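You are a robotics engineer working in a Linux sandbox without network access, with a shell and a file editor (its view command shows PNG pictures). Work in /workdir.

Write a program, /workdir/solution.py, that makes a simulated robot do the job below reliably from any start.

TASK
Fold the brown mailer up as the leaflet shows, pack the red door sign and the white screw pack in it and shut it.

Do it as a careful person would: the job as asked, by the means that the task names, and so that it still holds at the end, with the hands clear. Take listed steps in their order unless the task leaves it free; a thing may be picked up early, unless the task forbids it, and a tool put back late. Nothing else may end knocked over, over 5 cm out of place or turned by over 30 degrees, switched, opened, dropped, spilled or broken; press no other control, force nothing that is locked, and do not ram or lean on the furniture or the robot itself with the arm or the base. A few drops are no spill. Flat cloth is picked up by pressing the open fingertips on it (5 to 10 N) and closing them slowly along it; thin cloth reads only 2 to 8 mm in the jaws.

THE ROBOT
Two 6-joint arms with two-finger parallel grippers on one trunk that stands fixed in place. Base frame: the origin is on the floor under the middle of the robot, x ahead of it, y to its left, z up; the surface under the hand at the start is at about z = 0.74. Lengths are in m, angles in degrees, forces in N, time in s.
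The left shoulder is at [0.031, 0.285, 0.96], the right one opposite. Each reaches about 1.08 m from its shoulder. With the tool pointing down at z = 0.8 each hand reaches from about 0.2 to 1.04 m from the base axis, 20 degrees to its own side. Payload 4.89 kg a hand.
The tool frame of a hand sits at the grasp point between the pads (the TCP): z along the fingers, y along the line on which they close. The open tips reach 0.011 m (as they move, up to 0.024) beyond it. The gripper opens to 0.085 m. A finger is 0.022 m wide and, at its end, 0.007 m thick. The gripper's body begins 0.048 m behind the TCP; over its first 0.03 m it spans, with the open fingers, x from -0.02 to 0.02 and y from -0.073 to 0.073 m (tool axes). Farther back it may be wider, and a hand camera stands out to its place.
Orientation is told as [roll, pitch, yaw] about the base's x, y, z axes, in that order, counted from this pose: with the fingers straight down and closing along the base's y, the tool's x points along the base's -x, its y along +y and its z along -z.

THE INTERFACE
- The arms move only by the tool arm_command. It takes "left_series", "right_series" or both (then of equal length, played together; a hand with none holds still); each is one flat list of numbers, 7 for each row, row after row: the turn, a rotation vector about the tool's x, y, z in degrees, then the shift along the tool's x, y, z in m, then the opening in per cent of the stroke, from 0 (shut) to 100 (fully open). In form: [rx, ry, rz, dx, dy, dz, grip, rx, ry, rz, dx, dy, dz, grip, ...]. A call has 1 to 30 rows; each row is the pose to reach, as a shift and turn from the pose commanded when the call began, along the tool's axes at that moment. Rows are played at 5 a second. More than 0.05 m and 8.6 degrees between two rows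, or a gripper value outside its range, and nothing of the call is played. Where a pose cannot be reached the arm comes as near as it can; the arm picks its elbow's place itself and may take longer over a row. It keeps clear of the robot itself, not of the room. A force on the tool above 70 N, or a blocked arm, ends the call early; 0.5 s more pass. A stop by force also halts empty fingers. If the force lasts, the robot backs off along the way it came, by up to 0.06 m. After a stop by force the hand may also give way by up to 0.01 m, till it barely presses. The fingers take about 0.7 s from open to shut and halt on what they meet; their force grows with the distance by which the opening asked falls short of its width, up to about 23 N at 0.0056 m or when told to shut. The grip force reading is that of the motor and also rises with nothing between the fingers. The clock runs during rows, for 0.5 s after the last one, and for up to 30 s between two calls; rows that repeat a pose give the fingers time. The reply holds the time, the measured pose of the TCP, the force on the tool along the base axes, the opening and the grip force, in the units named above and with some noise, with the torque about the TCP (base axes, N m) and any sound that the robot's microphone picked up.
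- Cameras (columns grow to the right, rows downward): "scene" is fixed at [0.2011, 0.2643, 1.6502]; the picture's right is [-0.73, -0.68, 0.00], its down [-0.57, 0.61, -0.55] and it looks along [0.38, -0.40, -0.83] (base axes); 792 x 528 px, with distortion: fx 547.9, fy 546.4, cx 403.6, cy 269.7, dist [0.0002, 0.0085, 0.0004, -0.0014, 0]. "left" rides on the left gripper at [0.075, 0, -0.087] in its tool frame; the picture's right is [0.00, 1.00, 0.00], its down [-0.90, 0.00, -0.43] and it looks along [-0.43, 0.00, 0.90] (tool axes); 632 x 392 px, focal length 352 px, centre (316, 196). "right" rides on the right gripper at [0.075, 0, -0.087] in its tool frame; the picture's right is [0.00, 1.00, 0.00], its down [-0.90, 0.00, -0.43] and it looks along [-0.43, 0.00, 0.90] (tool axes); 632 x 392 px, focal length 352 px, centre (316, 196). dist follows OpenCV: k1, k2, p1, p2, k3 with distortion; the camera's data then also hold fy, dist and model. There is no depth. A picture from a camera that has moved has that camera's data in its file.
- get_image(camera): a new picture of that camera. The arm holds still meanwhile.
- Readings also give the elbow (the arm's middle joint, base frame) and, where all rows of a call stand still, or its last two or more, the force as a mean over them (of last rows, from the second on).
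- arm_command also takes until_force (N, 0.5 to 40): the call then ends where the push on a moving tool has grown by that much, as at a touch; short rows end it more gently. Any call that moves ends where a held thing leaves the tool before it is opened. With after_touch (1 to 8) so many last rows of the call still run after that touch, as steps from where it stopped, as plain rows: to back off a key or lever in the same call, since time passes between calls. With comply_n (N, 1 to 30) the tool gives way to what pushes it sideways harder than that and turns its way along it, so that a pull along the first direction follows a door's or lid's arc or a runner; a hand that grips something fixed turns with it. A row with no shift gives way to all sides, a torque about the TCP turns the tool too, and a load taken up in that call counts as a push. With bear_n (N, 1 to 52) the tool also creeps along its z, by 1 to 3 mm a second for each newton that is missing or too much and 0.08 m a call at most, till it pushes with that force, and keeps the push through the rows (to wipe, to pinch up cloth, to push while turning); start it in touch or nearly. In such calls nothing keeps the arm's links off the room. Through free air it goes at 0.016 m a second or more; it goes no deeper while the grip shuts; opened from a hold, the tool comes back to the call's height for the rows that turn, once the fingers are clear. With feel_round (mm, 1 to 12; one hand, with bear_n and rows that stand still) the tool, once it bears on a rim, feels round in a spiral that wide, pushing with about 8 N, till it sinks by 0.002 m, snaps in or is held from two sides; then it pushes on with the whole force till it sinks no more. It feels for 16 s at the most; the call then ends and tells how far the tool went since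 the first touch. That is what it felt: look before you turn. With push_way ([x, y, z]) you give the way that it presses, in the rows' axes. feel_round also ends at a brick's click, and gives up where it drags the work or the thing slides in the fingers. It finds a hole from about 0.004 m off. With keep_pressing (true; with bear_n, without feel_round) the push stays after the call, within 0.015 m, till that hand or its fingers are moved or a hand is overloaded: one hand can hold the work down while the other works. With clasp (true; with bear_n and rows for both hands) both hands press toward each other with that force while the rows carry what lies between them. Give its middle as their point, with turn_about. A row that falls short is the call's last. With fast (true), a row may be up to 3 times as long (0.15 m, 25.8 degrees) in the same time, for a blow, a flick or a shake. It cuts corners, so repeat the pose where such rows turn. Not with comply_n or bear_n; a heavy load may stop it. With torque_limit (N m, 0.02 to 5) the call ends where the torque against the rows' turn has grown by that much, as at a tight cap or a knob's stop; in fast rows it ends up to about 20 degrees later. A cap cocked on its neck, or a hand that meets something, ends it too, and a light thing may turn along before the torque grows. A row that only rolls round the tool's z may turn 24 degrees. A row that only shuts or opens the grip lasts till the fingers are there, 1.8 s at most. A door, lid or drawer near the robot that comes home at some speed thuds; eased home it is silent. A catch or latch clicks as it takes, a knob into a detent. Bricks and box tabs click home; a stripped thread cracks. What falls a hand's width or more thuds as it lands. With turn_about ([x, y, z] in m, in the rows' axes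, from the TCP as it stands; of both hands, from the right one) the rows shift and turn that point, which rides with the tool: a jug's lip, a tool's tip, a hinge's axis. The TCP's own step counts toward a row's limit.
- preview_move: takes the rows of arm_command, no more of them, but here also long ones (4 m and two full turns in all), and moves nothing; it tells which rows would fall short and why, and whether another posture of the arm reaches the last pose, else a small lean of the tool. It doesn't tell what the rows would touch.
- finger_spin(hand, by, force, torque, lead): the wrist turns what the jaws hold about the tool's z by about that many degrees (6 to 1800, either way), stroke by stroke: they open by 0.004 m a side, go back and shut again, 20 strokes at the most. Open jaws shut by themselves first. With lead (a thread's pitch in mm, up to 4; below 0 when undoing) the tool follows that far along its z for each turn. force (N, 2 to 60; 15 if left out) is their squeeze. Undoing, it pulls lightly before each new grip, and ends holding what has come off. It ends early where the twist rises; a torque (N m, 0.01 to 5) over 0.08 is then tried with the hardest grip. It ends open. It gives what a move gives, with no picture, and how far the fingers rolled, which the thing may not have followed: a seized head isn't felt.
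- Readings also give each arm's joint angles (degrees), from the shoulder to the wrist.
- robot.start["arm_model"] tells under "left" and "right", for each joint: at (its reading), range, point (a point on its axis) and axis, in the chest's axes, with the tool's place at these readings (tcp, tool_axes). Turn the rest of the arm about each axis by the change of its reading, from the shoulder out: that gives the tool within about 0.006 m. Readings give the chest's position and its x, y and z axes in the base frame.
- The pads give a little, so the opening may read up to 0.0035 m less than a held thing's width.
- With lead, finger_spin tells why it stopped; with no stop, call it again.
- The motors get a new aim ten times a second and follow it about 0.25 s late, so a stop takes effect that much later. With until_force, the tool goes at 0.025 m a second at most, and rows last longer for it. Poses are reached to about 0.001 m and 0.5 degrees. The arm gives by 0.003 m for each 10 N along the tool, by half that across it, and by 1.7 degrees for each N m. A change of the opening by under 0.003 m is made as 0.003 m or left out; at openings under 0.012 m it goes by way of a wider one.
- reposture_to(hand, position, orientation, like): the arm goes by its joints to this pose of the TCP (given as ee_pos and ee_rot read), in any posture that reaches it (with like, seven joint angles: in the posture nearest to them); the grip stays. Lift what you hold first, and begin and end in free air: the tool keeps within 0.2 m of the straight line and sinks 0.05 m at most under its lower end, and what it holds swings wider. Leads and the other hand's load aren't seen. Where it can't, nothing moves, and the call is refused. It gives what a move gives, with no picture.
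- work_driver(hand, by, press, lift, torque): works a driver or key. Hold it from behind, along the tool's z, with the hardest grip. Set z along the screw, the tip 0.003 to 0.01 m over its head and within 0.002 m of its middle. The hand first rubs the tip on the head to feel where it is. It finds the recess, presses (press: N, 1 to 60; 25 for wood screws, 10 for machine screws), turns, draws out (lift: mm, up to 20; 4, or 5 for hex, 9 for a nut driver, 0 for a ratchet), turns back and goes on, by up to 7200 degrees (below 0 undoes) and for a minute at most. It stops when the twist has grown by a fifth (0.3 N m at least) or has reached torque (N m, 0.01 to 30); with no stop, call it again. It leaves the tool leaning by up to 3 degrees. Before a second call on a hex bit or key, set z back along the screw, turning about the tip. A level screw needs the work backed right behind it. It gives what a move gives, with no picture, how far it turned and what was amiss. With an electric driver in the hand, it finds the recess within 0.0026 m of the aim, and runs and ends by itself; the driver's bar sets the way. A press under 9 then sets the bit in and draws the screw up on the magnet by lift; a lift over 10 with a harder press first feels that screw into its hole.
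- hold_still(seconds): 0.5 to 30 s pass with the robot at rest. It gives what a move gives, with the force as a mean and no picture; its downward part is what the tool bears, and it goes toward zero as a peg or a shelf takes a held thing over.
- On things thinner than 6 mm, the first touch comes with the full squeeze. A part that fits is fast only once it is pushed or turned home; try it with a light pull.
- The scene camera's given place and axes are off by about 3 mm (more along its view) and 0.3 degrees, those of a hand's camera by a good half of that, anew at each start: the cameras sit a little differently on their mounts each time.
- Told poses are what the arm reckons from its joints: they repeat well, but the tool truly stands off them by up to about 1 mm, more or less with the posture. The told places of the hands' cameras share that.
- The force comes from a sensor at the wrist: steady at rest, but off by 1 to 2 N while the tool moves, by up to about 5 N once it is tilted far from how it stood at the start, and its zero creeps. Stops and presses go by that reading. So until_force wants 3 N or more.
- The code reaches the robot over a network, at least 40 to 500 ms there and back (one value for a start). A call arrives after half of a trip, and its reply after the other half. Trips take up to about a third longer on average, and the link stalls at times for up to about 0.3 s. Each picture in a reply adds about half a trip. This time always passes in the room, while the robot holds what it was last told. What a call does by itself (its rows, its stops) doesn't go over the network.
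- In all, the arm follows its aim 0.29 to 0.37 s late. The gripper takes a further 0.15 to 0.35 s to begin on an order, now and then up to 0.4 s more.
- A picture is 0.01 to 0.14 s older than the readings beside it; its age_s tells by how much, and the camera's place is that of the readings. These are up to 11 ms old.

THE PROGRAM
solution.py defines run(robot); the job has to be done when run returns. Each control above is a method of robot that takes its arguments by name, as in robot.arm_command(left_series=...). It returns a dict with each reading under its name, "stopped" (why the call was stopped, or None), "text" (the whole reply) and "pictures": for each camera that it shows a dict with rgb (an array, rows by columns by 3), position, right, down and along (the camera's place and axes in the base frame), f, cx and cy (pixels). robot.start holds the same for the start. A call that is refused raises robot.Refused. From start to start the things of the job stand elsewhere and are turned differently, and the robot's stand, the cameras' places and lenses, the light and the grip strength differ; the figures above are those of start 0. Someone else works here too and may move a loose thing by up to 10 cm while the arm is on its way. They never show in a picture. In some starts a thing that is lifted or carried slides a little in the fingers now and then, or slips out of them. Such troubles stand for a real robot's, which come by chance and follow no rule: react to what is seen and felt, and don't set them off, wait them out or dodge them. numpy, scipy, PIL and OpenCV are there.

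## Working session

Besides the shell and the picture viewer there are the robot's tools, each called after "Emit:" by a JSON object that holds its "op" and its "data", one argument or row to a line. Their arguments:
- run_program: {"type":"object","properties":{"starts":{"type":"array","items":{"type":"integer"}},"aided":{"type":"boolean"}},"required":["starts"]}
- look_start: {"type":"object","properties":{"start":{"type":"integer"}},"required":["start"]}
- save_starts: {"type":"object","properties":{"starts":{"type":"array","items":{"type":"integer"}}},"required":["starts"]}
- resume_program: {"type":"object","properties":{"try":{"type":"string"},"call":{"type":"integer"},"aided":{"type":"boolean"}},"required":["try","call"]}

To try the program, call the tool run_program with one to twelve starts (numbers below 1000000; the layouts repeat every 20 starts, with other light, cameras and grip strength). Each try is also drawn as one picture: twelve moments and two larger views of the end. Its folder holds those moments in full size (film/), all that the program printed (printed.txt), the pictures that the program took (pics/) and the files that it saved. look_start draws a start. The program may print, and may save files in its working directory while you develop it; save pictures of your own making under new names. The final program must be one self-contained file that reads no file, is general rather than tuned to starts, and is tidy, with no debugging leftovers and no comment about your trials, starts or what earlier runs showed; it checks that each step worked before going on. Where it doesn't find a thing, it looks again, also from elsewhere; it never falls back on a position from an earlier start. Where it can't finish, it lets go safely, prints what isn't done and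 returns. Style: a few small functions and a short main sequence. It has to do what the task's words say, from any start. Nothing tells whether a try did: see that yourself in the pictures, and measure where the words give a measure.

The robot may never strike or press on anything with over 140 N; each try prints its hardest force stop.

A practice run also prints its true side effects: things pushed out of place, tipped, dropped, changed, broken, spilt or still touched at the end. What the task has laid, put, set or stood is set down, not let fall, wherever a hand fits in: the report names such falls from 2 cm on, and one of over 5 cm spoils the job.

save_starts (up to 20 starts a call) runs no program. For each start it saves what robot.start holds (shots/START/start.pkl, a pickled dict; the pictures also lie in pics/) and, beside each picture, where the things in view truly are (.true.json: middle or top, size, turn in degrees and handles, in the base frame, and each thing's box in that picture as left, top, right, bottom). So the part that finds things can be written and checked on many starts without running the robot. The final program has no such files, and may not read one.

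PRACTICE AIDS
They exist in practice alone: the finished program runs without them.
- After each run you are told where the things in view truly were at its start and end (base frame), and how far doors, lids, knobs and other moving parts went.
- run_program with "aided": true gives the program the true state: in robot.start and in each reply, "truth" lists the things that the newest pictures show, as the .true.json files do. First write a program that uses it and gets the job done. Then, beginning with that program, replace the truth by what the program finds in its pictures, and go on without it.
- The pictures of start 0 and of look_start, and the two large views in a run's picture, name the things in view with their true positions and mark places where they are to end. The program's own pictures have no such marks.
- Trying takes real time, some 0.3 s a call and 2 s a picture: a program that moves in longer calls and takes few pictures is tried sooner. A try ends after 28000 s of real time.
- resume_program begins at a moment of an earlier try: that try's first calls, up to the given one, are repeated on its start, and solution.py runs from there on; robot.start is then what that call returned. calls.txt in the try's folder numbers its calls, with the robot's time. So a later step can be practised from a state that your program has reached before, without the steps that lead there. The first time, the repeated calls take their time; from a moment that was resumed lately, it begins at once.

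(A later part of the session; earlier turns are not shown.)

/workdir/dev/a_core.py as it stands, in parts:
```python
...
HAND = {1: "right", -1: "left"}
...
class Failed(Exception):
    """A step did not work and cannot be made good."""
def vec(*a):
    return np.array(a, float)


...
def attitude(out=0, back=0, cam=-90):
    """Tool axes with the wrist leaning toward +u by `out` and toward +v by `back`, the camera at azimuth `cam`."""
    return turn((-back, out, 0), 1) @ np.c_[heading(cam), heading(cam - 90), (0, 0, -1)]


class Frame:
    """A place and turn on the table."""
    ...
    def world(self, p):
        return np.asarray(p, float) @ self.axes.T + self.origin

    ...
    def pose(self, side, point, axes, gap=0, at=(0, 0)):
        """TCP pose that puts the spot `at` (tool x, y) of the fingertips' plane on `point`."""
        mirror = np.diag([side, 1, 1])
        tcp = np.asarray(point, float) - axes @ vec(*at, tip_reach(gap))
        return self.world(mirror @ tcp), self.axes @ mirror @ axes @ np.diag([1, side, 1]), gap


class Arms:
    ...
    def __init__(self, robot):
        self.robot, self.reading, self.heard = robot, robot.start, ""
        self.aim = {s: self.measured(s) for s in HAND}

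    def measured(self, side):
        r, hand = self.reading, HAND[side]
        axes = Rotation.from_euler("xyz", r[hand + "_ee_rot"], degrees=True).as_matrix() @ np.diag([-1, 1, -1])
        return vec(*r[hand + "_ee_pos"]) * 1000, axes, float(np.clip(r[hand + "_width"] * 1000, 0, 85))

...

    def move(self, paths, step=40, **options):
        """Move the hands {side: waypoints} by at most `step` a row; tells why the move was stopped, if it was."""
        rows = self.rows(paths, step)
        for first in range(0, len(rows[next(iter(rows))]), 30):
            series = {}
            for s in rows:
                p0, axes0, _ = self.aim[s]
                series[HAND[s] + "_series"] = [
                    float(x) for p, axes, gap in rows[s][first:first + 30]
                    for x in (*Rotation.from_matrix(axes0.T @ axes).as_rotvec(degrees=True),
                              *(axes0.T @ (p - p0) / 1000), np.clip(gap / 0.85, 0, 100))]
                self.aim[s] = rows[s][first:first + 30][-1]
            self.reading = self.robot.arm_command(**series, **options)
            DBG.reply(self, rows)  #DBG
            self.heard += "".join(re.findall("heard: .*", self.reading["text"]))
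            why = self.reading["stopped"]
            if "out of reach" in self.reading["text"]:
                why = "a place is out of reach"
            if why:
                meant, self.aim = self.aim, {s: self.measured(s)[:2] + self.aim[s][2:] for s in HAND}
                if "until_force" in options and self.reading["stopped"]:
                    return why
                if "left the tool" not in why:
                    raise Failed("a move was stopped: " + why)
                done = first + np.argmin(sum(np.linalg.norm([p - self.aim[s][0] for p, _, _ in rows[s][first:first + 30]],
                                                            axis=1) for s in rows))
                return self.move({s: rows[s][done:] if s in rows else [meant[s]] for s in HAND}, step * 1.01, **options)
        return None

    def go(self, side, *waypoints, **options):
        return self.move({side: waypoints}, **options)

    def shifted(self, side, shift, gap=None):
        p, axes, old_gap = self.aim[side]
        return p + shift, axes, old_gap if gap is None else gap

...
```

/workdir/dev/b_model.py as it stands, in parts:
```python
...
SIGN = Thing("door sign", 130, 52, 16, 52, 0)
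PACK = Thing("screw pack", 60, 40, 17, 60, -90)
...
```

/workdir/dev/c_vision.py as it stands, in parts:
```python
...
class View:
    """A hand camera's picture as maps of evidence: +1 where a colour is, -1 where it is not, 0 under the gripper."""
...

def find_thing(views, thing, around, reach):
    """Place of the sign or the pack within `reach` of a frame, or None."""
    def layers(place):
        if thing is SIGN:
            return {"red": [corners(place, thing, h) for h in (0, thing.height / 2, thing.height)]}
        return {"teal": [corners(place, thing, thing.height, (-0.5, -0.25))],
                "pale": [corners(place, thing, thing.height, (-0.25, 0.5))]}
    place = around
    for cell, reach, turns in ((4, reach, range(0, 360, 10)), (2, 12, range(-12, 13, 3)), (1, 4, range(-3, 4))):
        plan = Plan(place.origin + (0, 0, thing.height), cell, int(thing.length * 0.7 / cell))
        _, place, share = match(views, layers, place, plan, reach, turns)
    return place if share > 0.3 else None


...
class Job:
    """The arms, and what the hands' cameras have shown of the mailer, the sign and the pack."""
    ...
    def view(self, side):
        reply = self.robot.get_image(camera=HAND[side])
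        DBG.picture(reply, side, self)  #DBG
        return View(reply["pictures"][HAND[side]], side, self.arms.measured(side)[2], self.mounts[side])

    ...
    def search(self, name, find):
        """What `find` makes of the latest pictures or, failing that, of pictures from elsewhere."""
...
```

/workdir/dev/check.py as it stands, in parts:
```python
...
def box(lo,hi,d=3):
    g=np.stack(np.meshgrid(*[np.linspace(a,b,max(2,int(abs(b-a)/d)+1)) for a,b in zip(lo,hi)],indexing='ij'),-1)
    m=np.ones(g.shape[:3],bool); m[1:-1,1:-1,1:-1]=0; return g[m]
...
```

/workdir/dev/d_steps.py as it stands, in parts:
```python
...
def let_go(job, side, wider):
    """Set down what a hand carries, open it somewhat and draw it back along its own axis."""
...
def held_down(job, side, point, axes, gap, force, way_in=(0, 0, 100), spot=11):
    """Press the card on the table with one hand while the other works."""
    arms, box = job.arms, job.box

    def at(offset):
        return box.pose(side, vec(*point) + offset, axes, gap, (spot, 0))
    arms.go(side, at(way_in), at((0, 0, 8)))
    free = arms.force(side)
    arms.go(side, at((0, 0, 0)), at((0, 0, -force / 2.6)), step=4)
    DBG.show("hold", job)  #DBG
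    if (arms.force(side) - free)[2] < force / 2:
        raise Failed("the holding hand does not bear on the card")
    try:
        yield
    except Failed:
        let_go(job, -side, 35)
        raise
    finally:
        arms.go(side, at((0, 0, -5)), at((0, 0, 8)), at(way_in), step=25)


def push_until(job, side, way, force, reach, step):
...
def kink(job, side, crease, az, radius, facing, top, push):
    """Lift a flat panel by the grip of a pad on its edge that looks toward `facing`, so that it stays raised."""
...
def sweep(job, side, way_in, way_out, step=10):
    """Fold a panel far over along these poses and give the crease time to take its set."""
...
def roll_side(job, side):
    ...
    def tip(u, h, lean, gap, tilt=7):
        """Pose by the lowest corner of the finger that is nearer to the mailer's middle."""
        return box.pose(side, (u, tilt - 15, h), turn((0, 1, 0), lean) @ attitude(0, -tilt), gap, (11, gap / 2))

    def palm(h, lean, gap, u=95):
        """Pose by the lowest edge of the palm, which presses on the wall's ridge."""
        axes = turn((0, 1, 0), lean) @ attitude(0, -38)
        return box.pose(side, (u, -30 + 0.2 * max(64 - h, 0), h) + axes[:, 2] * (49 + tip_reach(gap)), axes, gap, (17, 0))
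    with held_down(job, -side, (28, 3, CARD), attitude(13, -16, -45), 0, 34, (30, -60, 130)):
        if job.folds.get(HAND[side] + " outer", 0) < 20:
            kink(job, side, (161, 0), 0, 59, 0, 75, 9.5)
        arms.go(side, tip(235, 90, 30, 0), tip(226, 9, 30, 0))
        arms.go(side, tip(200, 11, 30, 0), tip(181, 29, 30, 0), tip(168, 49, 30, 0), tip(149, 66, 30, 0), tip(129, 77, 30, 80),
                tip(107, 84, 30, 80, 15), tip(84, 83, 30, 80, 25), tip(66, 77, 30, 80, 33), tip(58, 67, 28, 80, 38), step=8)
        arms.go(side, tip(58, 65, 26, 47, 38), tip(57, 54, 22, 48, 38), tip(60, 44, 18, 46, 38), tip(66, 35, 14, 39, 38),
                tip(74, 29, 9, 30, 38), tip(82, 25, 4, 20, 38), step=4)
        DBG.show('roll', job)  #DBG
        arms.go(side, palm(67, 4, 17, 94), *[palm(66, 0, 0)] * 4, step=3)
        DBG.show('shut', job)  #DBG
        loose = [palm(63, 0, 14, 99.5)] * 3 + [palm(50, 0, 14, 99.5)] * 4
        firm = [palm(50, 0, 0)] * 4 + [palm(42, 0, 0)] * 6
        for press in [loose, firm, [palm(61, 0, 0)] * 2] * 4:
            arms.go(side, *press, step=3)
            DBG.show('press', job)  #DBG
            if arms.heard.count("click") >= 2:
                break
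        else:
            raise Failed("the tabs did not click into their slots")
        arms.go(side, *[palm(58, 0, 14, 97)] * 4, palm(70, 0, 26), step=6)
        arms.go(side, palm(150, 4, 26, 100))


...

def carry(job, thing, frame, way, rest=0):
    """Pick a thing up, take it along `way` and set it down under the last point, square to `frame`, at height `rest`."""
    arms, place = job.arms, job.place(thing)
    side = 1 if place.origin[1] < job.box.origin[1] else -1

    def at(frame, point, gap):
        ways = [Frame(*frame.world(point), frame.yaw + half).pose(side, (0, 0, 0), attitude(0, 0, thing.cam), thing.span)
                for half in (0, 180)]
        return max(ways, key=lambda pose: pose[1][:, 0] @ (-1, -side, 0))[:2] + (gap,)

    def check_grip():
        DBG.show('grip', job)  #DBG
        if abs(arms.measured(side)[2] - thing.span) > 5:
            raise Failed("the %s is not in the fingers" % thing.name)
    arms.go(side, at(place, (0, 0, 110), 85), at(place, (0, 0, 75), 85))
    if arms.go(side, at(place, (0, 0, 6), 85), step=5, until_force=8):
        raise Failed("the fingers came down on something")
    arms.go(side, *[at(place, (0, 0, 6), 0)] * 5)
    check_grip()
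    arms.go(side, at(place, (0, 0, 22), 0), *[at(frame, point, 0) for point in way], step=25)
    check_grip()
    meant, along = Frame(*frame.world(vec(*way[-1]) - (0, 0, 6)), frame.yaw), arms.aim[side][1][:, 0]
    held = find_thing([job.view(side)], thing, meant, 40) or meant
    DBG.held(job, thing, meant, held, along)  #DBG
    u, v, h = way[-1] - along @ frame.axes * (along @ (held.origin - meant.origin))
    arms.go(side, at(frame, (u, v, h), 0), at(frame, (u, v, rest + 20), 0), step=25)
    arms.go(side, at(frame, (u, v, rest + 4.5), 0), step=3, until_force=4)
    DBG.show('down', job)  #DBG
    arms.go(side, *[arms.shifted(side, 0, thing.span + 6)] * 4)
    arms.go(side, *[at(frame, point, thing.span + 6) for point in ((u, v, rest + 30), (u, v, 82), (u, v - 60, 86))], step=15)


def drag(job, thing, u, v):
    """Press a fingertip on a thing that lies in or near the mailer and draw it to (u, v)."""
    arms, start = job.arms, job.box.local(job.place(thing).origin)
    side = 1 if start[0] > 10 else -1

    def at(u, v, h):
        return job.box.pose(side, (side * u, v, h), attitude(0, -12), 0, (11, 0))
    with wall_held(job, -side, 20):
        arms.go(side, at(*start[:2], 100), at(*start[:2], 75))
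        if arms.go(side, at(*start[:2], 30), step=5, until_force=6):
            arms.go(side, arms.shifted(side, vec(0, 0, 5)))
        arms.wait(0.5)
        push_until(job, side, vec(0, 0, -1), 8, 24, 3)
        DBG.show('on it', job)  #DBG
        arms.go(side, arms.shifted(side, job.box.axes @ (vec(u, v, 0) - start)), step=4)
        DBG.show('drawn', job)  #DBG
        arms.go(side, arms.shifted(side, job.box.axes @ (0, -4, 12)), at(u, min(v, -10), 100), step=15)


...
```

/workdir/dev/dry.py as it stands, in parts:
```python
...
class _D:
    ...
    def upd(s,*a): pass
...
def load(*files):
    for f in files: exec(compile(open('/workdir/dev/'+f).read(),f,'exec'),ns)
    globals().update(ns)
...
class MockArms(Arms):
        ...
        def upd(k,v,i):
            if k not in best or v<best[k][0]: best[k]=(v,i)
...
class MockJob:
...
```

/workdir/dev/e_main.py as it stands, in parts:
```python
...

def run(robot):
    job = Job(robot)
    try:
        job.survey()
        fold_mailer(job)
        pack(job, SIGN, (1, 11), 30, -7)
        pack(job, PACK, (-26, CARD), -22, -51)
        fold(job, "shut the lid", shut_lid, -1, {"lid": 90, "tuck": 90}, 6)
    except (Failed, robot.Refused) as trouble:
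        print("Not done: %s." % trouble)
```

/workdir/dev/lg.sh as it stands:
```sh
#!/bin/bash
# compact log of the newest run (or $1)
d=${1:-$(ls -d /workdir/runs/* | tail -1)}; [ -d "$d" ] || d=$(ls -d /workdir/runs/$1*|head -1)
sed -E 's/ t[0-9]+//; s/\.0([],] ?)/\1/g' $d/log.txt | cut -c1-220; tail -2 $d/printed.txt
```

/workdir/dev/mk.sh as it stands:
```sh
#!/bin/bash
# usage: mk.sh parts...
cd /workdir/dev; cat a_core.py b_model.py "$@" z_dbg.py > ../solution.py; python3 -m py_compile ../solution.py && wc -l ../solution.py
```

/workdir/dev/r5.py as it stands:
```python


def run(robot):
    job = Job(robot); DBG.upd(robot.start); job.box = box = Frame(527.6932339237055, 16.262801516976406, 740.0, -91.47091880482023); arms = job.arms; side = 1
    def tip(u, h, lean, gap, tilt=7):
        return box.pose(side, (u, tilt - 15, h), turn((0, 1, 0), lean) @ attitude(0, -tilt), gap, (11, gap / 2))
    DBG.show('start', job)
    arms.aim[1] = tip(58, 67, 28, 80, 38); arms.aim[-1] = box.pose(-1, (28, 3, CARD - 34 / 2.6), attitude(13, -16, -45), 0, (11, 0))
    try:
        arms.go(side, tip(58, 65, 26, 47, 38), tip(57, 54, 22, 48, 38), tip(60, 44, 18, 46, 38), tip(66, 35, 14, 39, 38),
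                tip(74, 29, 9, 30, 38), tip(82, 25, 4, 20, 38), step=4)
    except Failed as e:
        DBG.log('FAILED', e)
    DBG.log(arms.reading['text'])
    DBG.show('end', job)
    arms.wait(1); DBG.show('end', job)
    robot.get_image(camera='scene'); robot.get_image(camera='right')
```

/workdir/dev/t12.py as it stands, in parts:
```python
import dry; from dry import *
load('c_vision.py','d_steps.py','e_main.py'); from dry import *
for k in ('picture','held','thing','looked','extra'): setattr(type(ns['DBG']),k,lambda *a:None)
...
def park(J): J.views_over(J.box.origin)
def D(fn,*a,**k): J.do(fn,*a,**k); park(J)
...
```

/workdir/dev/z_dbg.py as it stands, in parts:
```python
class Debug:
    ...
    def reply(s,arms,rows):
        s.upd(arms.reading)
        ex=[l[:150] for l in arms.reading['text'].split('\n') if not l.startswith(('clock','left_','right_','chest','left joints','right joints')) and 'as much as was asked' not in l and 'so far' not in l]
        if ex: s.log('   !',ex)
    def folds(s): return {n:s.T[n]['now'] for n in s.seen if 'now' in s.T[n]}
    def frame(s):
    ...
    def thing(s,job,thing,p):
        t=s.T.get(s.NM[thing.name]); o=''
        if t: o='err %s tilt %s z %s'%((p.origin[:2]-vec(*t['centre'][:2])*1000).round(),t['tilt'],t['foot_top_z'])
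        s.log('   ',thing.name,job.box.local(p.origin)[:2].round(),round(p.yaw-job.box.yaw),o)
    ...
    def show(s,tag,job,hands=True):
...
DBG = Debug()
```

```bash
cd /workdir/dev; python3 - <<'E'
def sub(f,a,b):
    s=open(f).read(); assert s.count(a)==1,(f,a,s.count(a)); open(f,'w').write(s.replace(a,b))
s=open('a_core.py').read()
i=s.index('    def move(self'); j=s.index('    def go(self')
s=s[:i]+'''    def play(self, rows, **options):
        """One call's worth of rows; tells why it was stopped, if it was."""
        series = {}
        for side in rows:
            (p0, axes0, _), self.aim[side] = self.aim[side], rows[side][-1]
            series[HAND[side] + "_series"] = [
                float(x) for p, axes, gap in rows[side]
                for x in (*Rotation.from_matrix(axes0.T @ axes).as_rotvec(degrees=True),
                          *(axes0.T @ (p - p0) / 1000), np.clip(gap / 0.85, 0, 100))]
        self.reading = self.robot.arm_command(**series, **options)
        DBG.reply(self, rows)  #DBG
        self.heard += "".join(re.findall("heard: .*", self.reading["text"]))
        return self.reading["stopped"] or ("a place is out of reach" if "out of reach" in self.reading["text"] else None)

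    def move(self, paths, step=40, restarts=6, **options):
        """Move the hands {side: waypoints} by at most `step` a row; tells whether a touch asked for ended the move.

        The move goes on where card slips in the fingers or a jolt reaches the hand that holds the mailer down."""
        rows = self.rows(paths, step)
        for first in range(0, max(map(len, rows.values())), 30):
            why = self.play({side: rows[side][first:first + 30] for side in rows}, **options)
            if why:
                meant, self.aim = self.aim, {side: self.measured(side)[:2] + self.aim[side][2:] for side in HAND}
                if "until_force" in options and self.reading["stopped"]:
                    return True
                if not restarts or not ("left the tool" in why or "(%s hand)" % HAND.get(self.holder) in why):
                    raise Failed("a move was stopped: " + why)
                done = first + int(re.search(r"\\d+", why)[0]) - 1
                rest = {side: rows[side][done:] if side in rows else [meant[side]] for side in HAND}
                return self.move(rest, step * 1.01, restarts - 1, **options)
        return False

'''+s[j:]
s=s.replace('self.robot, self.reading, self.heard = robot, robot.start, ""','self.robot, self.reading, self.heard, self.holder = robot, robot.start, "", None')
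open('a_core.py','w').write(s)
sub('d_steps.py','''    try:
        yield
    except Failed:
        let_go(job, -side, 35)
        raise
    finally:
        arms.go(''','''    try:
        arms.holder = side
        yield
    except Failed:
        let_go(job, -side, 35)
        raise
    finally:
        arms.holder = None
        arms.go(''')
s=open('r5.py').read()
i=s.index('    try:')
d=open('d_steps.py').read()
palm=d[d.index('    def palm('):d.index('    with held_down(job, -side, (28, 3')]
tail=d[d.index("        DBG.show('roll', job)"):d.index("        arms.go(side, *[palm(58, 0, 14, 97)]")]
head=s[:i]+palm+"    arms.holder = -1\n    if True:\n"
A='''        arms.go(side, tip(58, 65, 26, 47, 38), tip(57, 54, 22, 48, 38), tip(60, 44, 18, 46, 38), tip(66, 35, 14, 39, 38),
                tip(74, 29, 9, 30, 38), tip(82, 25, 4, 20, 38), step=4)
'''
B='''        arms.go(side, tip(58, 65, 26, 47, 38), tip(57, 54, 22, 48, 38), tip(60, 44, 18, 46, 38), step=4)
        arms.go(side, tip(66, 35, 14, 39, 38), tip(74, 29, 9, 30, 38), tip(82, 25, 4, 20, 38), step=1.3)
'''
open('r7.py','w').write(head+A+tail); open('r8.py','w').write(head+B+tail)
E
grep -h -o "stopped[^']\{0,100\}" ../runs/0[34]*/log.txt | sed -E 's/[0-9]+/N/g' | cut -c1-80| sort | uniq -c; ./mk.sh c_vision.py d_steps.py r7.py
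```

```text
      7 stopped in row N (left hand): the force on the tool passed its limit at N N (the
     41 stopped in row N (left hand): the held thing left the tool; the commanded pose i
      3 stopped in row N (right hand): the force on the tool passed its limit at N N (th
     18 stopped in row N (right hand): the held thing left the tool; the commanded pose 
      6 stopped: stopped in row N (left hand): the force on the tool passed its limit at
      3 stopped: stopped in row N (right hand): the force on the tool passed its limit a
858 ../solution.py
```

Emit:
{"op": "resume_program", "data": {
  "try": "046_start36",
  "call": 155,
  "aided": true
}}

```text
start 36: the program ran to its end; ended at 352 s after 7 calls; force stops 0; side effects: mailer is still touched; mailer right side is still touched; mailer right roll is still touched; mailer right inner is still touched; picture: runs/049_start36/film.png
truly, at the start (base frame, m): brown mailer middle [0.481, -0.008, 0.741], turned -102.0 degrees; red door sign middle [0.483, 0.35, 0.748], turned -62.0 degrees; brown mailer inside top [0.485, -0.009, 0.743], turned -102.0 degrees; white screw pack middle [0.547, -0.22, 0.748], turned -97.0 degrees; brown mailer left inner wall middle [0.522, 0.18, 0.741], turned to 0.0 degrees (shut 90.0, open 0.0); brown mailer left wall top middle [0.515, 0.149, 0.741], turned to 0.0 degrees (shut 90.0, open 0.0); brown mailer left outer wall middle [0.508, 0.117, 0.741], turned to -0.0 degrees (shut 90.0, open 0.0); brown mailer right lid wing middle [0.632, -0.152, 0.741], turned to 0.0 degrees (shut 90.0, open 0.0); brown mailer left front ear middle [0.421, 0.128, 0.741], turned to -0.0 degrees (shut 90.0, open 0.0); brown mailer left back ear middle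 [0.592, 0.092, 0.741], turned to 0.0 degrees (shut 90.0, open 0.0); brown mailer right back ear middle [0.541, -0.145, 0.741], turned to 0.0 degrees (shut 90.0, open 0.0); orange t-shirt middle [0.647, -0.54, 0.775], its own corners (two of the hem, then the upper outer ends) [[0.566, -0.535, 0.742], [0.642, -0.517, 0.741], [0.663, -0.638, 0.741], [0.586, -0.467, 0.743]], the middle of its top edge [0.739, -0.593, 0.742], 17% lying open; brown mailer left lid wing middle [0.677, 0.061, 0.741], turned to 0.0 degrees (shut 90.0, open 0.0); brown mailer tuck flap middle [0.735, -0.062, 0.741], turned to -0.0 degrees (shut 90.0, open 0.0); brown mailer lid middle [0.653, -0.045, 0.741], turned to -0.0 degrees (shut 90.0, open 0.0); brown mailer right inner wall middle [0.441, -0.197, 0.741], turned to 0.0 degrees (shut 90.0, open 0.0)
truly, at the end (base frame, m): brown mailer middle [0.53, 0.016, 0.741], turned -91.0 degrees; brown mailer inside top [0.534, 0.016, 0.743], turned -91.0 degrees; white screw pack middle [0.545, -0.321, 0.748], turned 0.0 degrees; brown mailer right outer wall middle [0.528, -0.082, 0.771], turned to 90.0 degrees (shut 90.0, open 0.0); brown mailer right wall top middle [0.528, -0.079, 0.801], turned to 85.4 degrees (shut 90.0, open 0.0); brown mailer right front ear middle [0.494, -0.078, 0.771], turned to 89.6 degrees (shut 90.0, open 0.0); brown mailer back wall middle [0.59, 0.014, 0.771], turned to 87.2 degrees (shut 90.0, open 0.0); brown mailer front wall middle [0.47, 0.017, 0.771], turned to 87.3 degrees (shut 90.0, open 0.0); brown mailer left back ear middle [0.567, 0.111, 0.771], turned to 86.5 degrees (shut 90.0, open 0.0); brown mailer left front ear middle [0.498, 0.112, 0.771], turned to 88.8 degrees (shut 90.0, open 0.0);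 brown mailer right lid wing middle [0.584, -0.094, 0.859], turned to 0.1 degrees (shut 90.0, open 0.0); brown mailer left outer wall middle [0.533, 0.144, 0.742], turned to 0.4 degrees (shut 90.0, open 0.0); brown mailer lid middle [0.587, 0.014, 0.858], turned to 8.0 degrees (shut 90.0, open 0.0); brown mailer left lid wing middle [0.589, 0.123, 0.859], turned to 0.1 degrees (shut 90.0, open 0.0); brown mailer left inner wall middle [0.535, 0.209, 0.742], turned to 0.9 degrees (shut 90.0, open 0.0); brown mailer tuck flap middle [0.569, 0.015, 0.937], turned to 24.2 degrees (shut 90.0, open 0.0)
truly, parts that move: brown mailer left inner wall turns from 90 (shut) to 0 (open) degrees: 0 at the start, 0 to 0.9 on the way, 0.9 at the end; brown mailer left wall top turns from 90 (shut) to 0 (open) degrees: 0 at the start, 0 to 0 on the way, 0 at the end; brown mailer left outer wall turns from 90 (shut) to 0 (open) degrees: -0 at the start, -0 to 0.4 on the way, 0.4 at the end; brown mailer right lid wing turns from 90 (shut) to 0 (open) degrees: 0 at the start, 0 to 0.1 on the way, 0.1 at the end; brown mailer left front ear turns from 90 (shut) to 0 (open) degrees: -0 at the start, -0 to 88.8 on the way, 88.8 at the end; brown mailer left back ear turns from 90 (shut) to 0 (open) degrees: 0 at the start, 0 to 86.6 on the way, 86.5 at the end; brown mailer right back ear turns from 90 (shut) to 0 (open) degrees: 0 at the start, 0 to 93 on the way, 89.6 at the end; brown mailer left lid wing turns from 90 (shut) to 0 (open) degrees: 0 at the start, 0 to 0.1 on the way, 0.1 at the end
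```

```bash
cd /workdir/dev; ./lg.sh;  ./mk.sh c_vision.py d_steps.py r8.py
```

```text
start L[-20.7,10.8,6.6] F[-3.2,-4.8,29.8] g0.0 R[96.3,30.4,55.3] F[2.7,2.4,0.9] g80.5 | d[-2,1.3] 0.2 back=78 front=81 lbe=87 lfe=89 lid=8 rbe=93 rfe=94 ri=73 ro=91 rt=14
roll L[-19.7,11.1,6.4] F[0.4,-4.2,30.2] g0.0 R[88,30.7,33.3] F[-10.4,4.6,1] g26.1 | d[0.8,1.5] -0.0 back=79 rbe=90 rfe=90 ri=126 ro=90 rt=26
shut L[-19.6,11,6.4] F[0.4,-3.2,29.1] g0.0 R[95.7,30.5,27.5] F[4.2,8.6,17.4] g9.6 | d[0.8,1.5] -0.0 back=81 ri=123 rt=55
press L[-19.6,11.2,6.4] F[0.8,-2.5,28.7] g0.0 R[97.2,27.6,13] F[-2.7,-1.8,23.9] g14.5 | d[0.8,1.5] -0.0 back=82 front=82 ri=119 rt=59
press L[-19.8,11.3,6.4] F[-0.1,-0.3,27.9] g0.0 R[95.7,28.6,11.5] F[9,-6.5,41.3] g9.2 | d[0.6,2.1] -0.0 back=83 front=83 ri=112 rt=68
press L[-19.9,11.4,6.5] F[0.3,-0.9,27.3] g0.0 R[95.7,28.8,11.8] F[3.6,4.1,2.7] g9.2 | d[0.6,2.1] 0.0 ri=110 rt=70
press L[-19.9,11.4,6.4] F[-0.1,-2.2,28.9] g0.0 R[97.7,27.8,11.2] F[-0.9,-3.6,19.5] g13.9 | d[0.6,2.1] -0.0 ri=103 rt=76
   ! ['heard: click, click']
press L[-20,11.6,6.4] F[-0.5,0.5,26.8] g0.0 R[95.7,28.8,10.2] F[6.6,-9,41.1] g9.2 | d[0.4,2.3] 0.2 back=87 front=87 ri=95 rt=85
858 ../solution.py
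```

Emit:
{"op": "resume_program", "data": {
  "try": "046_start36",
  "call": 155,
  "aided": true
}}

```text
start 36: the program ran to its end; ended at 354 s after 8 calls; force stops 0; side effects: mailer is still touched; mailer right side is still touched; mailer right roll is still touched; mailer right inner is still touched; picture: runs/050_start36/film.png
truly, at the start (base frame, m): brown mailer middle [0.481, -0.008, 0.741], turned -102.0 degrees; red door sign middle [0.483, 0.35, 0.748], turned -62.0 degrees; brown mailer inside top [0.485, -0.009, 0.743], turned -102.0 degrees; white screw pack middle [0.547, -0.22, 0.748], turned -97.0 degrees; brown mailer left inner wall middle [0.522, 0.18, 0.741], turned to 0.0 degrees (shut 90.0, open 0.0); brown mailer left wall top middle [0.515, 0.149, 0.741], turned to 0.0 degrees (shut 90.0, open 0.0); brown mailer left outer wall middle [0.508, 0.117, 0.741], turned to -0.0 degrees (shut 90.0, open 0.0); brown mailer right lid wing middle [0.632, -0.152, 0.741], turned to 0.0 degrees (shut 90.0, open 0.0); brown mailer left front ear middle [0.421, 0.128, 0.741], turned to -0.0 degrees (shut 90.0, open 0.0); brown mailer left back ear middle [0.592, 0.092, 0.741], turned to 0.0 degrees (shut 90.0, open 0.0); brown mailer right back ear middle [0.541, -0.145, 0.741], turned to 0.0 degrees (shut 90.0, open 0.0); orange t-shirt middle [0.647, -0.54, 0.775], its own corners (two of the hem, then the upper outer ends) [[0.566, -0.535, 0.742], [0.642, -0.517, 0.741], [0.663, -0.638, 0.741], [0.586, -0.467, 0.743]], the middle of its top edge [0.739, -0.593, 0.742], 17% lying open; brown mailer left lid wing middle [0.677, 0.061, 0.741], turned to 0.0 degrees (shut 90.0, open 0.0); brown mailer tuck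 flap middle [0.735, -0.062, 0.741], turned to -0.0 degrees (shut 90.0, open 0.0); brown mailer lid middle [0.653, -0.045, 0.741], turned to -0.0 degrees (shut 90.0, open 0.0); brown mailer right inner wall middle [0.441, -0.197, 0.741], turned to 0.0 degrees (shut 90.0, open 0.0)
truly, at the end (base frame, m): brown mailer middle [0.53, 0.017, 0.741], turned -91.0 degrees; brown mailer inside top [0.534, 0.017, 0.743], turned -91.0 degrees; white screw pack middle [0.545, -0.321, 0.748], turned 0.0 degrees; brown mailer right outer wall middle [0.527, -0.082, 0.771], turned to 90.0 degrees (shut 90.0, open 0.0); brown mailer right wall top middle [0.528, -0.078, 0.801], turned to 85.0 degrees (shut 90.0, open 0.0); brown mailer right front ear middle [0.493, -0.078, 0.771], turned to 89.6 degrees (shut 90.0, open 0.0); brown mailer back wall middle [0.59, 0.015, 0.771], turned to 87.3 degrees (shut 90.0, open 0.0); brown mailer front wall middle [0.469, 0.018, 0.771], turned to 87.3 degrees (shut 90.0, open 0.0); brown mailer left back ear middle [0.566, 0.112, 0.771], turned to 86.5 degrees (shut 90.0, open 0.0); brown mailer left front ear middle [0.498, 0.113, 0.771], turned to 88.8 degrees (shut 90.0, open 0.0); brown mailer right lid wing middle [0.583, -0.093, 0.859], turned to 0.1 degrees (shut 90.0, open 0.0); brown mailer left outer wall middle [0.533, 0.145, 0.742], turned to 0.2 degrees (shut 90.0, open 0.0); brown mailer lid middle [0.586, 0.015, 0.858], turned to 8.0 degrees (shut 90.0, open 0.0); brown mailer left lid wing middle [0.589, 0.124, 0.859], turned to 0.1 degrees (shut 90.0, open 0.0); brown mailer left inner wall middle [0.535, 0.21, 0.742], turned to 1.0 degrees (shut 90.0, open 0.0); brown mailer tuck flap middle [0.568, 0.016, 0.937], turned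 to 24.2 degrees (shut 90.0, open 0.0)
truly, parts that move: brown mailer left inner wall turns from 90 (shut) to 0 (open) degrees: 0 at the start, 0 to 1 on the way, 1 at the end; brown mailer left wall top turns from 90 (shut) to 0 (open) degrees: 0 at the start, 0 to 0 on the way, 0 at the end; brown mailer left outer wall turns from 90 (shut) to 0 (open) degrees: -0 at the start, -0 to 0.2 on the way, 0.2 at the end; brown mailer right lid wing turns from 90 (shut) to 0 (open) degrees: 0 at the start, 0 to 0.1 on the way, 0.1 at the end; brown mailer left front ear turns from 90 (shut) to 0 (open) degrees: -0 at the start, -0 to 88.8 on the way, 88.8 at the end; brown mailer left back ear turns from 90 (shut) to 0 (open) degrees: 0 at the start, 0 to 86.6 on the way, 86.5 at the end; brown mailer right back ear turns from 90 (shut) to 0 (open) degrees: 0 at the start, 0 to 93 on the way, 89.6 at the end; brown mailer left lid wing turns from 90 (shut) to 0 (open) degrees: 0 at the start, 0 to 0.1 on the way, 0.1 at the end
```

```bash
cd /workdir/dev; ./lg.sh
```

```text
start L[-20.7,10.8,6.6] F[-3.2,-4.8,29.8] g0.0 R[96.3,30.4,55.3] F[2.7,2.4,0.9] g80.5 | d[-2,1.3] 0.2 back=78 front=81 lbe=87 lfe=89 lid=8 rbe=93 rfe=94 ri=73 ro=91 rt=14
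roll L[-19.7,11,6.4] F[-0.3,-4.5,29.7] g0.0 R[88.5,31.2,33.1] F[-8.8,3.6,0.8] g22.4 | d[-0.6,1.5] -0.0 back=79 rbe=90 rfe=90 ri=124 ro=90 rt=33
shut L[-19.7,11,6.4] F[-0.6,-4.1,29.5] g0.0 R[94.5,30.8,27.6] F[1.4,9.5,16.8] g9.6 | d[-0.6,1.5] -0.0 back=81 ri=123 rt=56
press L[-19.6,11.1,6.4] F[-0.1,-3.3,29.1] g0.0 R[97,27.7,12.9] F[-2.6,-3.4,24.4] g14.5 | d[-0.4,1.5] -0.0 back=82 front=82 ri=119 rt=60
press L[-19.7,11.3,6.4] F[0,-1.5,27.4] g0.0 R[94.4,28.8,11.7] F[5.7,-10,46.1] g9.2 | d[-0.6,1.5] 0.0 back=83 front=83 ri=111 rt=69
press L[-19.7,11.3,6.4] F[-0.7,-4.7,30.7] g0.0 R[94.6,28.8,11.8] F[-0.3,6.6,-10.9] g9.2 | d[-0.6,1.7] 0.0 ri=110 rt=70
press L[-19.6,11.4,6.4] F[0.3,-2.3,28.8] g0.0 R[97.3,27.9,11.5] F[-1.6,-4.6,19.4] g14.5 | d[-0.4,1.9] -0.0 ri=103 rt=77
   ! ['heard: click, click']
press L[-19.6,11.6,6.4] F[0,-1.1,28.9] g0.0 R[95,28.9,10.6] F[5.3,-8.9,34.1] g9.2 | d[-0.4,2.1] 0.0 back=87 front=87 ri=96 rt=85
```

```bash
cd /workdir/dev; python3 - <<'E'
def sub(f,a,b):
    s=open(f).read(); assert s.count(a)==1,(f,a,s.count(a)); open(f,'w').write(s.replace(a,b))
sub('d_steps.py','''        if job.folds.get(HAND[side] + " outer", 0) < 20:
            kink(job, side, (161, 0), 0, 59, 0, 75, 9.5)
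''','''        if job.folds.get(HAND[side] + " outer", 0) > 20:        # left half rolled: stroke it flat again
            arms.go(side, tip(75, 140, 5, 0))
            sweep(job, side, [tip(75, 78, 5, 0), tip(125, 62, -5, 0), tip(165, 32, -15, 0), tip(205, 3, -15, 0)],
                  [tip(170, 45, -15, 0), tip(135, 85, -10, 0), tip(135, 140, 0, 0), tip(235, 140, 30, 0)])
        elif job.folds.get(HAND[side] + " inner", 0) < 20:
            kink(job, side, (161, 0), 0, 59, 0, 75, 9.5)
''')
sub('d_steps.py','''        arms.go(side, tip(58, 65, 26, 47, 38), tip(57, 54, 22, 48, 38), tip(60, 44, 18, 46, 38), tip(66, 35, 14, 39, 38),
                tip(74, 29, 9, 30, 38), tip(82, 25, 4, 20, 38), step=4)
''','''        arms.go(side, tip(58, 65, 26, 47, 38), tip(57, 54, 22, 48, 38), tip(60, 44, 18, 46, 38), step=4)
        arms.go(side, tip(66, 35, 14, 39, 38), tip(74, 29, 9, 30, 38), tip(82, 25, 4, 20, 38), step=1.3)
''')
# in-hand search at the known turn
sub('c_vision.py','''def find_thing(views, thing, around, reach):''','''def find_thing(views, thing, around, reach, turns=range(0, 360, 10)):''')
sub('c_vision.py','''((4, reach, range(0, 360, 10)), (2''','''((4, reach, turns), (2''')
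s=open('d_steps.py').read()
i=s.index('def carry('); j=s.index('def drag(')
new='''def carry(job, thing, frame, way, rest=0):
    """Pick a thing up, take it along `way` and set it down under the last point, square to `frame`, at height `rest`."""
    arms, place = job.arms, job.place(thing)
    side = 1 if place.origin[1] < job.box.origin[1] else -1

    def at(frame, point, gap, half):
        grasp = Frame(*frame.world(point), frame.yaw + half).pose(side, (0, 0, 0), attitude(0, 0, thing.cam), thing.span)
        return *grasp[:2], gap

    def check_grip():
        DBG.show('grip', job)  #DBG
        if abs(arms.measured(side)[2] - thing.span) > 5:
            raise Failed("the %s is not in the fingers" % thing.name)
    take, put = (max((0, 180), key=lambda half: at(f, (0, 0, 0), 0, half)[1][:, 0] @ (-1, -side, 0)) for f in (place, frame))
    arms.go(side, *[at(place, (0, 0, h), 85, take) for h in (110, 75)])
    if arms.go(side, at(place, (0, 0, 6), 85, take), step=5, until_force=8):
        raise Failed("the fingers came down on something")
    arms.go(side, *[at(place, (0, 0, 6), 0, take)] * 5)
    check_grip()
    arms.go(side, at(place, (0, 0, 22), 0, take), *[at(frame, point, 0, put) for point in way], step=25)
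    check_grip()
    meant, along = Frame(*frame.world(vec(*way[-1]) - (0, 0, 6)), frame.yaw + put - take), arms.aim[side][1][:, 0]
    held = find_thing([job.view(side)], thing, meant, 30, [0]) or meant
    DBG.held(job, thing, meant, held, along)  #DBG
    u, v, h = way[-1] - along @ frame.axes * (along @ (held.origin - meant.origin))
    arms.go(side, at(frame, (u, v, h), 0, put), at(frame, (u, v, rest + 20), 0, put), step=25)
    arms.go(side, at(frame, (u, v, rest + 4.5), 0, put), step=3, until_force=4)
    DBG.show('down', job)  #DBG
    arms.go(side, *[arms.shifted(side, 0, thing.span + 6)] * 4)
    arms.go(side, *[at(frame, point, thing.span + 6, put) for point in ((u, v, rest + 30), (u, v, 82), (u, v - 60, 86))], step=15)


'''
open('d_steps.py','w').write(s[:i]+new+s[j:])
E
cat > t17.py <<'E'
import pickle,glob,re,numpy as np
src=''.join(l for f in('a_core.py','b_model.py','c_vision.py') for l in open(f) if '#DBG' not in l); exec(src)
for f in sorted(glob.glob('/workdir/runs/04[56]*/look_*.pkl')):
    d=pickle.load(open(f,'rb'))
    if d['tag']!='held': continue
    side,pic,gap=d['pics'][-1]; thing=SIGN if abs(gap-52)<3 else PACK
    t=d['T'][{'door sign':'red door sign','screw pack':'white screw pack'}[thing.name]]
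    v=View(pic,side,gap,d['mounts'][side]); c=vec(*t['centre'])*1000; along=-v.axes[:,1]*(1,1,0); along/=np.linalg.norm(along)
    out=[]
    for off in (0,12,-12):
        meant=Frame(*(c-(0,0,thing.height/2)+along*off),t['yaw']+(180 if 0 else 0)); h=find_thing([v],thing,meant,30,[0])
        out.append('%5.1f'%(along@(h.origin-c)) if h else ' None')
    print(f[14:],thing.name,*out,end=' | ' if thing is SIGN else '\n')
E
python3 t17.py
cat > mkres.py <<'E'
"""resume main from a look pkl: mkres.py RUN NN 'body'"""
import pickle,sys,numpy as np
d=pickle.load(open('/workdir/runs/%s/look_%02d.pkl'%(sys.argv[1],int(sys.argv[2])),'rb'))
s=open('e_main.py').read(); s=s[:s.index('def run(')]
s+='''def run(robot):
    job = Job(robot); DBG.upd(robot.start); job.box = Frame%s; job.folds = %r; job.mounts = {%s}
    try:
%s
    except Failed as trouble:
        print("Not done: %%s." %% trouble)
'''%(tuple(map(float,d['est'])),{k:float(v) for k,v in d['folds'].items()},', '.join('%d: vec%s'%(k,tuple(map(float,v))) for k,v in d['mounts'].items()),'\n'.join('        '+l for l in sys.argv[3].split('\n')))
open('res.py','w').write(s)
E
python3 mkres.py 046_start36 12 'side, hand = 1, "right"
attempt(job, "lock the %s wall" % hand, lambda: roll_side(job, side), lambda: job.arms.heard.count("click") >= 2, {hand + " outer": 90, hand + " top": 88, hand + " inner": 92, "front": 89, "back": 89}, tries=1)'; ./mk.sh c_vision.py d_steps.py res.py
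cat > t18.py <<'E'
import dry; from dry import *
exec(open('t12.py').read().split("what=sys.argv")[0])
for y in (-100,80):
  J=MockJob(520,y); J.arms.quiet=True; park(J); J.arms.quiet=False
  J.folds={'back':78,'lid':10,'tuck':27,'front':83,**{h+e:87 for h in HAND.values() for e in(' front ear',' back ear')}}
  for s in (1,-1):
    J.folds.update({HAND[s]+' outer':50,HAND[s]+' inner':70})
    D(roll_side,s,moving=[HAND[s]+n for n in(' outer',' top',' inner',' front ear',' back ear')],then={HAND[s]+n:90 for n in(' outer',' top',' inner')})
E
python3 t18.py | cut -c1-180
```

```text
045_start13/look_17.pkl door sign  -1.0  -1.0   4.0 | 045_start13/look_20.pkl screw pack -27.0 -26.4 -27.0
045_start4/look_16.pkl door sign  -3.0  -3.0  -3.0 | 045_start4/look_20.pkl screw pack -27.9  None -27.9
045_start5/look_16.pkl door sign  -2.0  -2.0  -2.0 | 045_start5/look_19.pkl screw pack -28.1 -26.8 -28.1
045_start8/look_15.pkl door sign  -3.0  -3.0  -3.0 | 045_start8/look_18.pkl screw pack -27.7 -27.7 -27.7
046_start20/look_03.pkl screw pack -28.0 -27.0 -28.0
046_start20/look_18.pkl door sign  -3.0  -3.0  -3.0 | 046_start20/look_21.pkl screw pack  None  None  None
046_start21/look_16.pkl door sign   0.0   0.0   0.0 | 046_start21/look_19.pkl screw pack -27.1 -27.2 -27.1
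046_start22/look_15.pkl door sign  -1.1  -1.0  -1.1 | 046_start22/look_18.pkl screw pack -27.0 -27.2 -27.0
046_start23/look_15.pkl door sign  -1.0  -1.0  -1.0 | 046_start23/look_18.pkl screw pack -26.1 -26.2 -26.1
046_start26/look_15.pkl door sign  -2.0  -2.0  -2.0 | 046_start26/look_18.pkl screw pack -30.0  None -30.0
046_start27/look_03.pkl screw pack -29.0  None -29.0
046_start27/look_18.pkl door sign  -3.0  -3.0  -3.0 | 046_start27/look_21.pkl screw pack -28.1  None -28.1
046_start29/look_16.pkl door sign   0.0   0.0   0.0 | 046_start29/look_19.pkl screw pack  None -26.8  None
046_start30/look_16.pkl door sign  -4.0  -4.0  -4.0 | 046_start30/look_19.pkl screw pack -31.1 -29.4 -31.1
046_start36/look_03.pkl screw pack -29.0  None -29.0
930 ../solution.py
roll_side 1
   roll_side:191<do:55 HANDS 5@6/8
      [49 s]
roll_side -1
   roll_side:191<do:55 HANDS 5@6/8
      [49 s]
roll_side 1
   roll_side:191<do:55 HANDS 5@6/8
      [49 s]
roll_side -1
   roll_side:191<do:55 HANDS 5@6/8
      [49 s]
```

```bash
cd /workdir/dev; sed -i 's/(180 if 0 else 0)/(180 if thing is PACK else 0)/' t17.py; python3 t17.py | cut -c1-120
```

```text
045_start13/look_17.pkl door sign  -1.0  -1.0   4.0 | 045_start13/look_20.pkl screw pack   4.0   4.0   4.0
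045_start4/look_16.pkl door sign  -3.0  -3.0  -3.0 | 045_start4/look_20.pkl screw pack   2.0   2.0   2.0
045_start5/look_16.pkl door sign  -2.0  -2.0  -2.0 | 045_start5/look_19.pkl screw pack   2.9   2.9   2.9
045_start8/look_15.pkl door sign  -3.0  -3.0  -3.0 | 045_start8/look_18.pkl screw pack   3.0   3.0   3.0
046_start20/look_03.pkl screw pack   1.0   1.0  None
046_start20/look_18.pkl door sign  -3.0  -3.0  -3.0 | 046_start20/look_21.pkl screw pack   1.0   1.0   1.0
046_start21/look_16.pkl door sign   0.0   0.0   0.0 | 046_start21/look_19.pkl screw pack   3.9   3.9   4.0
046_start22/look_15.pkl door sign  -1.1  -1.0  -1.1 | 046_start22/look_18.pkl screw pack   3.0   3.0   3.0
046_start23/look_15.pkl door sign  -1.0  -1.0  -1.0 | 046_start23/look_18.pkl screw pack   3.9   3.9   3.9
046_start26/look_15.pkl door sign  -2.0  -2.0  -2.0 | 046_start26/look_18.pkl screw pack   0.0   0.0   0.0
046_start27/look_03.pkl screw pack   1.0   1.0   1.0
046_start27/look_18.pkl door sign  -3.0  -3.0  -3.0 | 046_start27/look_21.pkl screw pack   2.9   2.9   3.0
046_start29/look_16.pkl door sign   0.0   0.0   0.0 | 046_start29/look_19.pkl screw pack   3.0   3.0   3.0
046_start30/look_16.pkl door sign  -4.0  -4.0  -4.0 | 046_start30/look_19.pkl screw pack  -0.1  -0.1  -0.1
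046_start36/look_03.pkl screw pack   2.0   2.0   2.0
```

Emit:
{"op": "resume_program", "data": {
  "try": "046_start36",
  "call": 166,
  "aided": true
}}

```text
start 36: the program ran to its end; ended at 443 s after 34 calls; force stops 1, the hardest at 70 N; side effects: none; picture: runs/051_start36/film.png
truly, at the start (base frame, m): brown mailer middle [0.481, -0.008, 0.741], turned -102.0 degrees; red door sign middle [0.483, 0.35, 0.748], turned -62.0 degrees; brown mailer inside top [0.485, -0.009, 0.743], turned -102.0 degrees; white screw pack middle [0.547, -0.22, 0.748], turned -97.0 degrees; brown mailer left inner wall middle [0.522, 0.18, 0.741], turned to 0.0 degrees (shut 90.0, open 0.0); brown mailer left wall top middle [0.515, 0.149, 0.741], turned to 0.0 degrees (shut 90.0, open 0.0); brown mailer left outer wall middle [0.508, 0.117, 0.741], turned to -0.0 degrees (shut 90.0, open 0.0); brown mailer right lid wing middle [0.632, -0.152, 0.741], turned to 0.0 degrees (shut 90.0, open 0.0); brown mailer left front ear middle [0.421, 0.128, 0.741], turned to -0.0 degrees (shut 90.0, open 0.0); brown mailer left back ear middle [0.592, 0.092, 0.741], turned to 0.0 degrees (shut 90.0, open 0.0); brown mailer right back ear middle [0.541, -0.145, 0.741], turned to 0.0 degrees (shut 90.0, open 0.0); orange t-shirt middle [0.647, -0.54, 0.775], its own corners (two of the hem, then the upper outer ends) [[0.566, -0.535, 0.742], [0.642, -0.517, 0.741], [0.663, -0.638, 0.741], [0.586, -0.467, 0.743]], the middle of its top edge [0.739, -0.593, 0.742], 17% lying open; brown mailer left lid wing middle [0.677, 0.061, 0.741], turned to 0.0 degrees (shut 90.0, open 0.0); brown mailer tuck flap middle [0.735, -0.062, 0.741], turned to -0.0 degrees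 (shut 90.0, open 0.0); brown mailer lid middle [0.653, -0.045, 0.741], turned to -0.0 degrees (shut 90.0, open 0.0); brown mailer right inner wall middle [0.441, -0.197, 0.741], turned to 0.0 degrees (shut 90.0, open 0.0)
truly, at the end (base frame, m): brown mailer middle [0.528, 0.019, 0.741], turned -96.0 degrees; red door sign middle [0.483, 0.35, 0.748], turned -62.0 degrees; brown mailer inside top [0.532, 0.019, 0.743], turned -96.0 degrees; white screw pack middle [0.545, -0.321, 0.748], turned 0.0 degrees; brown mailer right lid wing middle [0.584, -0.095, 0.859], turned to 0.1 degrees (shut 90.0, open 0.0); brown mailer tuck flap middle [0.583, 0.014, 0.938], turned to 24.1 degrees (shut 90.0, open 0.0); brown mailer left lid wing middle [0.605, 0.121, 0.859], turned to 0.1 degrees (shut 90.0, open 0.0); brown mailer right inner wall middle [0.514, -0.127, 0.805], turned to 69.3 degrees (shut 90.0, open 0.0); brown mailer lid middle [0.594, 0.013, 0.857], turned to 8.2 degrees (shut 90.0, open 0.0); brown mailer right wall top middle [0.514, -0.131, 0.775], turned to 2.0 degrees (shut 90.0, open 0.0); brown mailer right back ear middle [0.556, -0.081, 0.773], turned to 84.5 degrees (shut 90.0, open 0.0); brown mailer left back ear middle [0.574, 0.112, 0.773], turned to 86.4 degrees (shut 90.0, open 0.0); brown mailer left front ear middle [0.502, 0.118, 0.772], turned to 88.6 degrees (shut 90.0, open 0.0); brown mailer right front ear middle [0.484, -0.074, 0.772], turned to 86.1 degrees (shut 90.0, open 0.0); brown mailer right outer wall middle [0.516, -0.104, 0.757], turned to 32.3 degrees (shut 90.0, open 0.0); brown mailer left inner wall middle [0.547, 0.212, 0.742], turned to 0.8 degrees (shut 90.0, open 0.0)
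truly, parts that move: brown mailer left inner wall turns from 90 (shut) to 0 (open) degrees: 0 at the start, 0 to 0.9 on the way, 0.8 at the end; brown mailer left wall top turns from 90 (shut) to 0 (open) degrees: 0 at the start, -1.1 to 0 on the way, -1 at the end; brown mailer left outer wall turns from 90 (shut) to 0 (open) degrees: -0 at the start, -0 to 0.4 on the way, 0.2 at the end; brown mailer right lid wing turns from 90 (shut) to 0 (open) degrees: 0 at the start, 0 to 0.1 on the way, 0.1 at the end; brown mailer left front ear turns from 90 (shut) to 0 (open) degrees: -0 at the start, -0 to 88.8 on the way, 88.6 at the end; brown mailer left back ear turns from 90 (shut) to 0 (open) degrees: 0 at the start, 0 to 86.6 on the way, 86.4 at the end; brown mailer right back ear turns from 90 (shut) to 0 (open) degrees: 0 at the start, 0 to 93 on the way, 84.5 at the end; brown mailer left lid wing turns from 90 (shut) to 0 (open) degrees: 0 at the start, 0 to 0.1 on the way, 0.1 at the end
lock the right wall: the tabs did not click into their slots
Not done: could not lock the right wall.
```

```bash
cd /workdir/dev; ./lg.sh
```

```text
== lock the right wall
hold L[-21,9.7,6.6] F[-2.5,-6.4,29.9] g0.0 R[186.9,26.3,304] F[-1.1,0.3,-1.1] g0.0 | d[-1.2,0.5] 0.1 back=79 front=81 lbe=86 lfe=89 lt=-1 lid=8 rbe=84 rfe=88 ri=67 ro=49
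swept L[-20.9,9.9,6.6] F[-2.2,-5.9,29.5] g0.0 R[205.4,3.7,4.5] F[-0.2,0.5,1.5] g0.0 | d[-1.2,0.5] 0.1 
released L[-20.8,10.1,6.6] F[-2,-5.1,29.8] g0.0 R[236.1,3,141.5] F[-0.4,1,-1.7] g0.0 | d[-1.2,0.7] -0.1 ri=19 ro=12
roll L[-20.6,10.2,6.4] F[-1,-6.2,31.2] g0.0 R[85.7,31.5,47.4] F[-16.8,8.2,22.8] g60.1 | d[-1.2,0.5] -0.6 back=81 rbe=91 rfe=86 ri=112 ro=73 rt=2
shut L[-19.7,10.5,6.5] F[1.2,-4.9,31.4] g0.0 R[88.3,27.9,34.9] F[-17.2,8.5,25.1] g60.4 | d[-0.2,0.5] -1.0 back=82 front=82 rbe=89 rfe=86 ro=72 rt=4
press L[-18.8,11.2,6.5] F[5.5,-1.8,29.5] g0.0 R[93.3,26.4,28.3] F[-16.9,-2.9,47.9] g62.0 | d[1,1.2] -1.3 back=83 front=83 rbe=86 ri=114 ro=70 rt=1
press L[-18.8,11.2,6.5] F[4.8,-1,29.5] g0.0 R[94.7,26.3,25.9] F[-1.6,-4.3,62.5] g64.7 | d[1,1.4] -1.3 back=84 front=84 ri=117 rt=-1
press L[-18.8,11.2,6.5] F[4.5,-2.1,30] g0.0 R[95,26.3,25.9] F[-2.8,5.8,20.1] g64.7 | d[1,1.4] -1.3 rfe=86
press L[-18.7,11.3,6.5] F[4.4,-3.2,31.6] g0.0 R[96.1,26,25.6] F[-11.6,2.6,42.7] g64.7 | d[1,1.6] -1.5 back=85 front=85 ri=116 ro=68 rt=1
press L[-18.8,11.3,6.5] F[4.6,0.1,28.7] g0.0 R[96.7,25.5,24] F[7.3,-5.1,58.6] g66.0 | d[1,1.6] -1.5 back=86 front=86 rbe=86 ri=119 rt=-1
press L[-18.9,11.3,6.5] F[3.7,-3,31.1] g0.0 R[96.8,26,24.9] F[3.6,8,18.1] g66.0 | d[1,1.6] -1.5 ri=117 ro=68
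press L[-18.9,11.4,6.5] F[4.5,-1.7,30.1] g0.0 R[97.6,25.7,24.7] F[-5.3,-0.1,45.6] g66.0 | d[1,1.6] -1.5 ri=118 ro=67 rt=-1
press L[-19,11.4,6.5] F[3.3,-1.3,30.2] g0.0 R[97.7,25.4,23.6] F[10,-3.2,59.2] g66.7 | d[0.6,1.6] -1.5 ri=122 rt=-5
press L[-19.2,11.4,6.5] F[2.7,-3,31.1] g0.0 R[97.8,25.6,24.1] F[5.7,8,16.9] g67.3 | d[0.6,1.6] -1.5 ri=119 rt=-2
press L[-19.1,11.5,6.5] F[3.6,-0.9,29.2] g0.0 R[98.6,25.9,24.3] F[0.7,0.2,43.1] g66.7 | d[0.6,1.6] -1.5 ri=118 ro=65 rt=-1
press L[-19.4,11.5,6.5] F[2.2,-0.9,29.7] g0.0 R[98.5,25.9,23.9] F[13.3,-2.5,61.2] g67.3 | d[0.6,1.6] -1.5 ri=122 rt=-5
press L[-19.3,11.4,6.5] F[1.8,-2.7,31.4] g0.0 R[98.3,26.1,24.3] F[9.5,6.1,16.5] g67.3 | d[0.4,1.5] -1.5 ri=120 rt=-3
FAILED the tabs did not click into their slots
1:look | d[-0.9,1] -0.4 rbe=84 ri=69 ro=32 rt=2 tuck=24
   box [527.6  18.1] -95.6 back=82 front=86 lid=9 ri=4 ro=88 rt=15 tuck=23
lock the right wall: the tabs did not click into their slots
Not done: could not lock the right wall.
```

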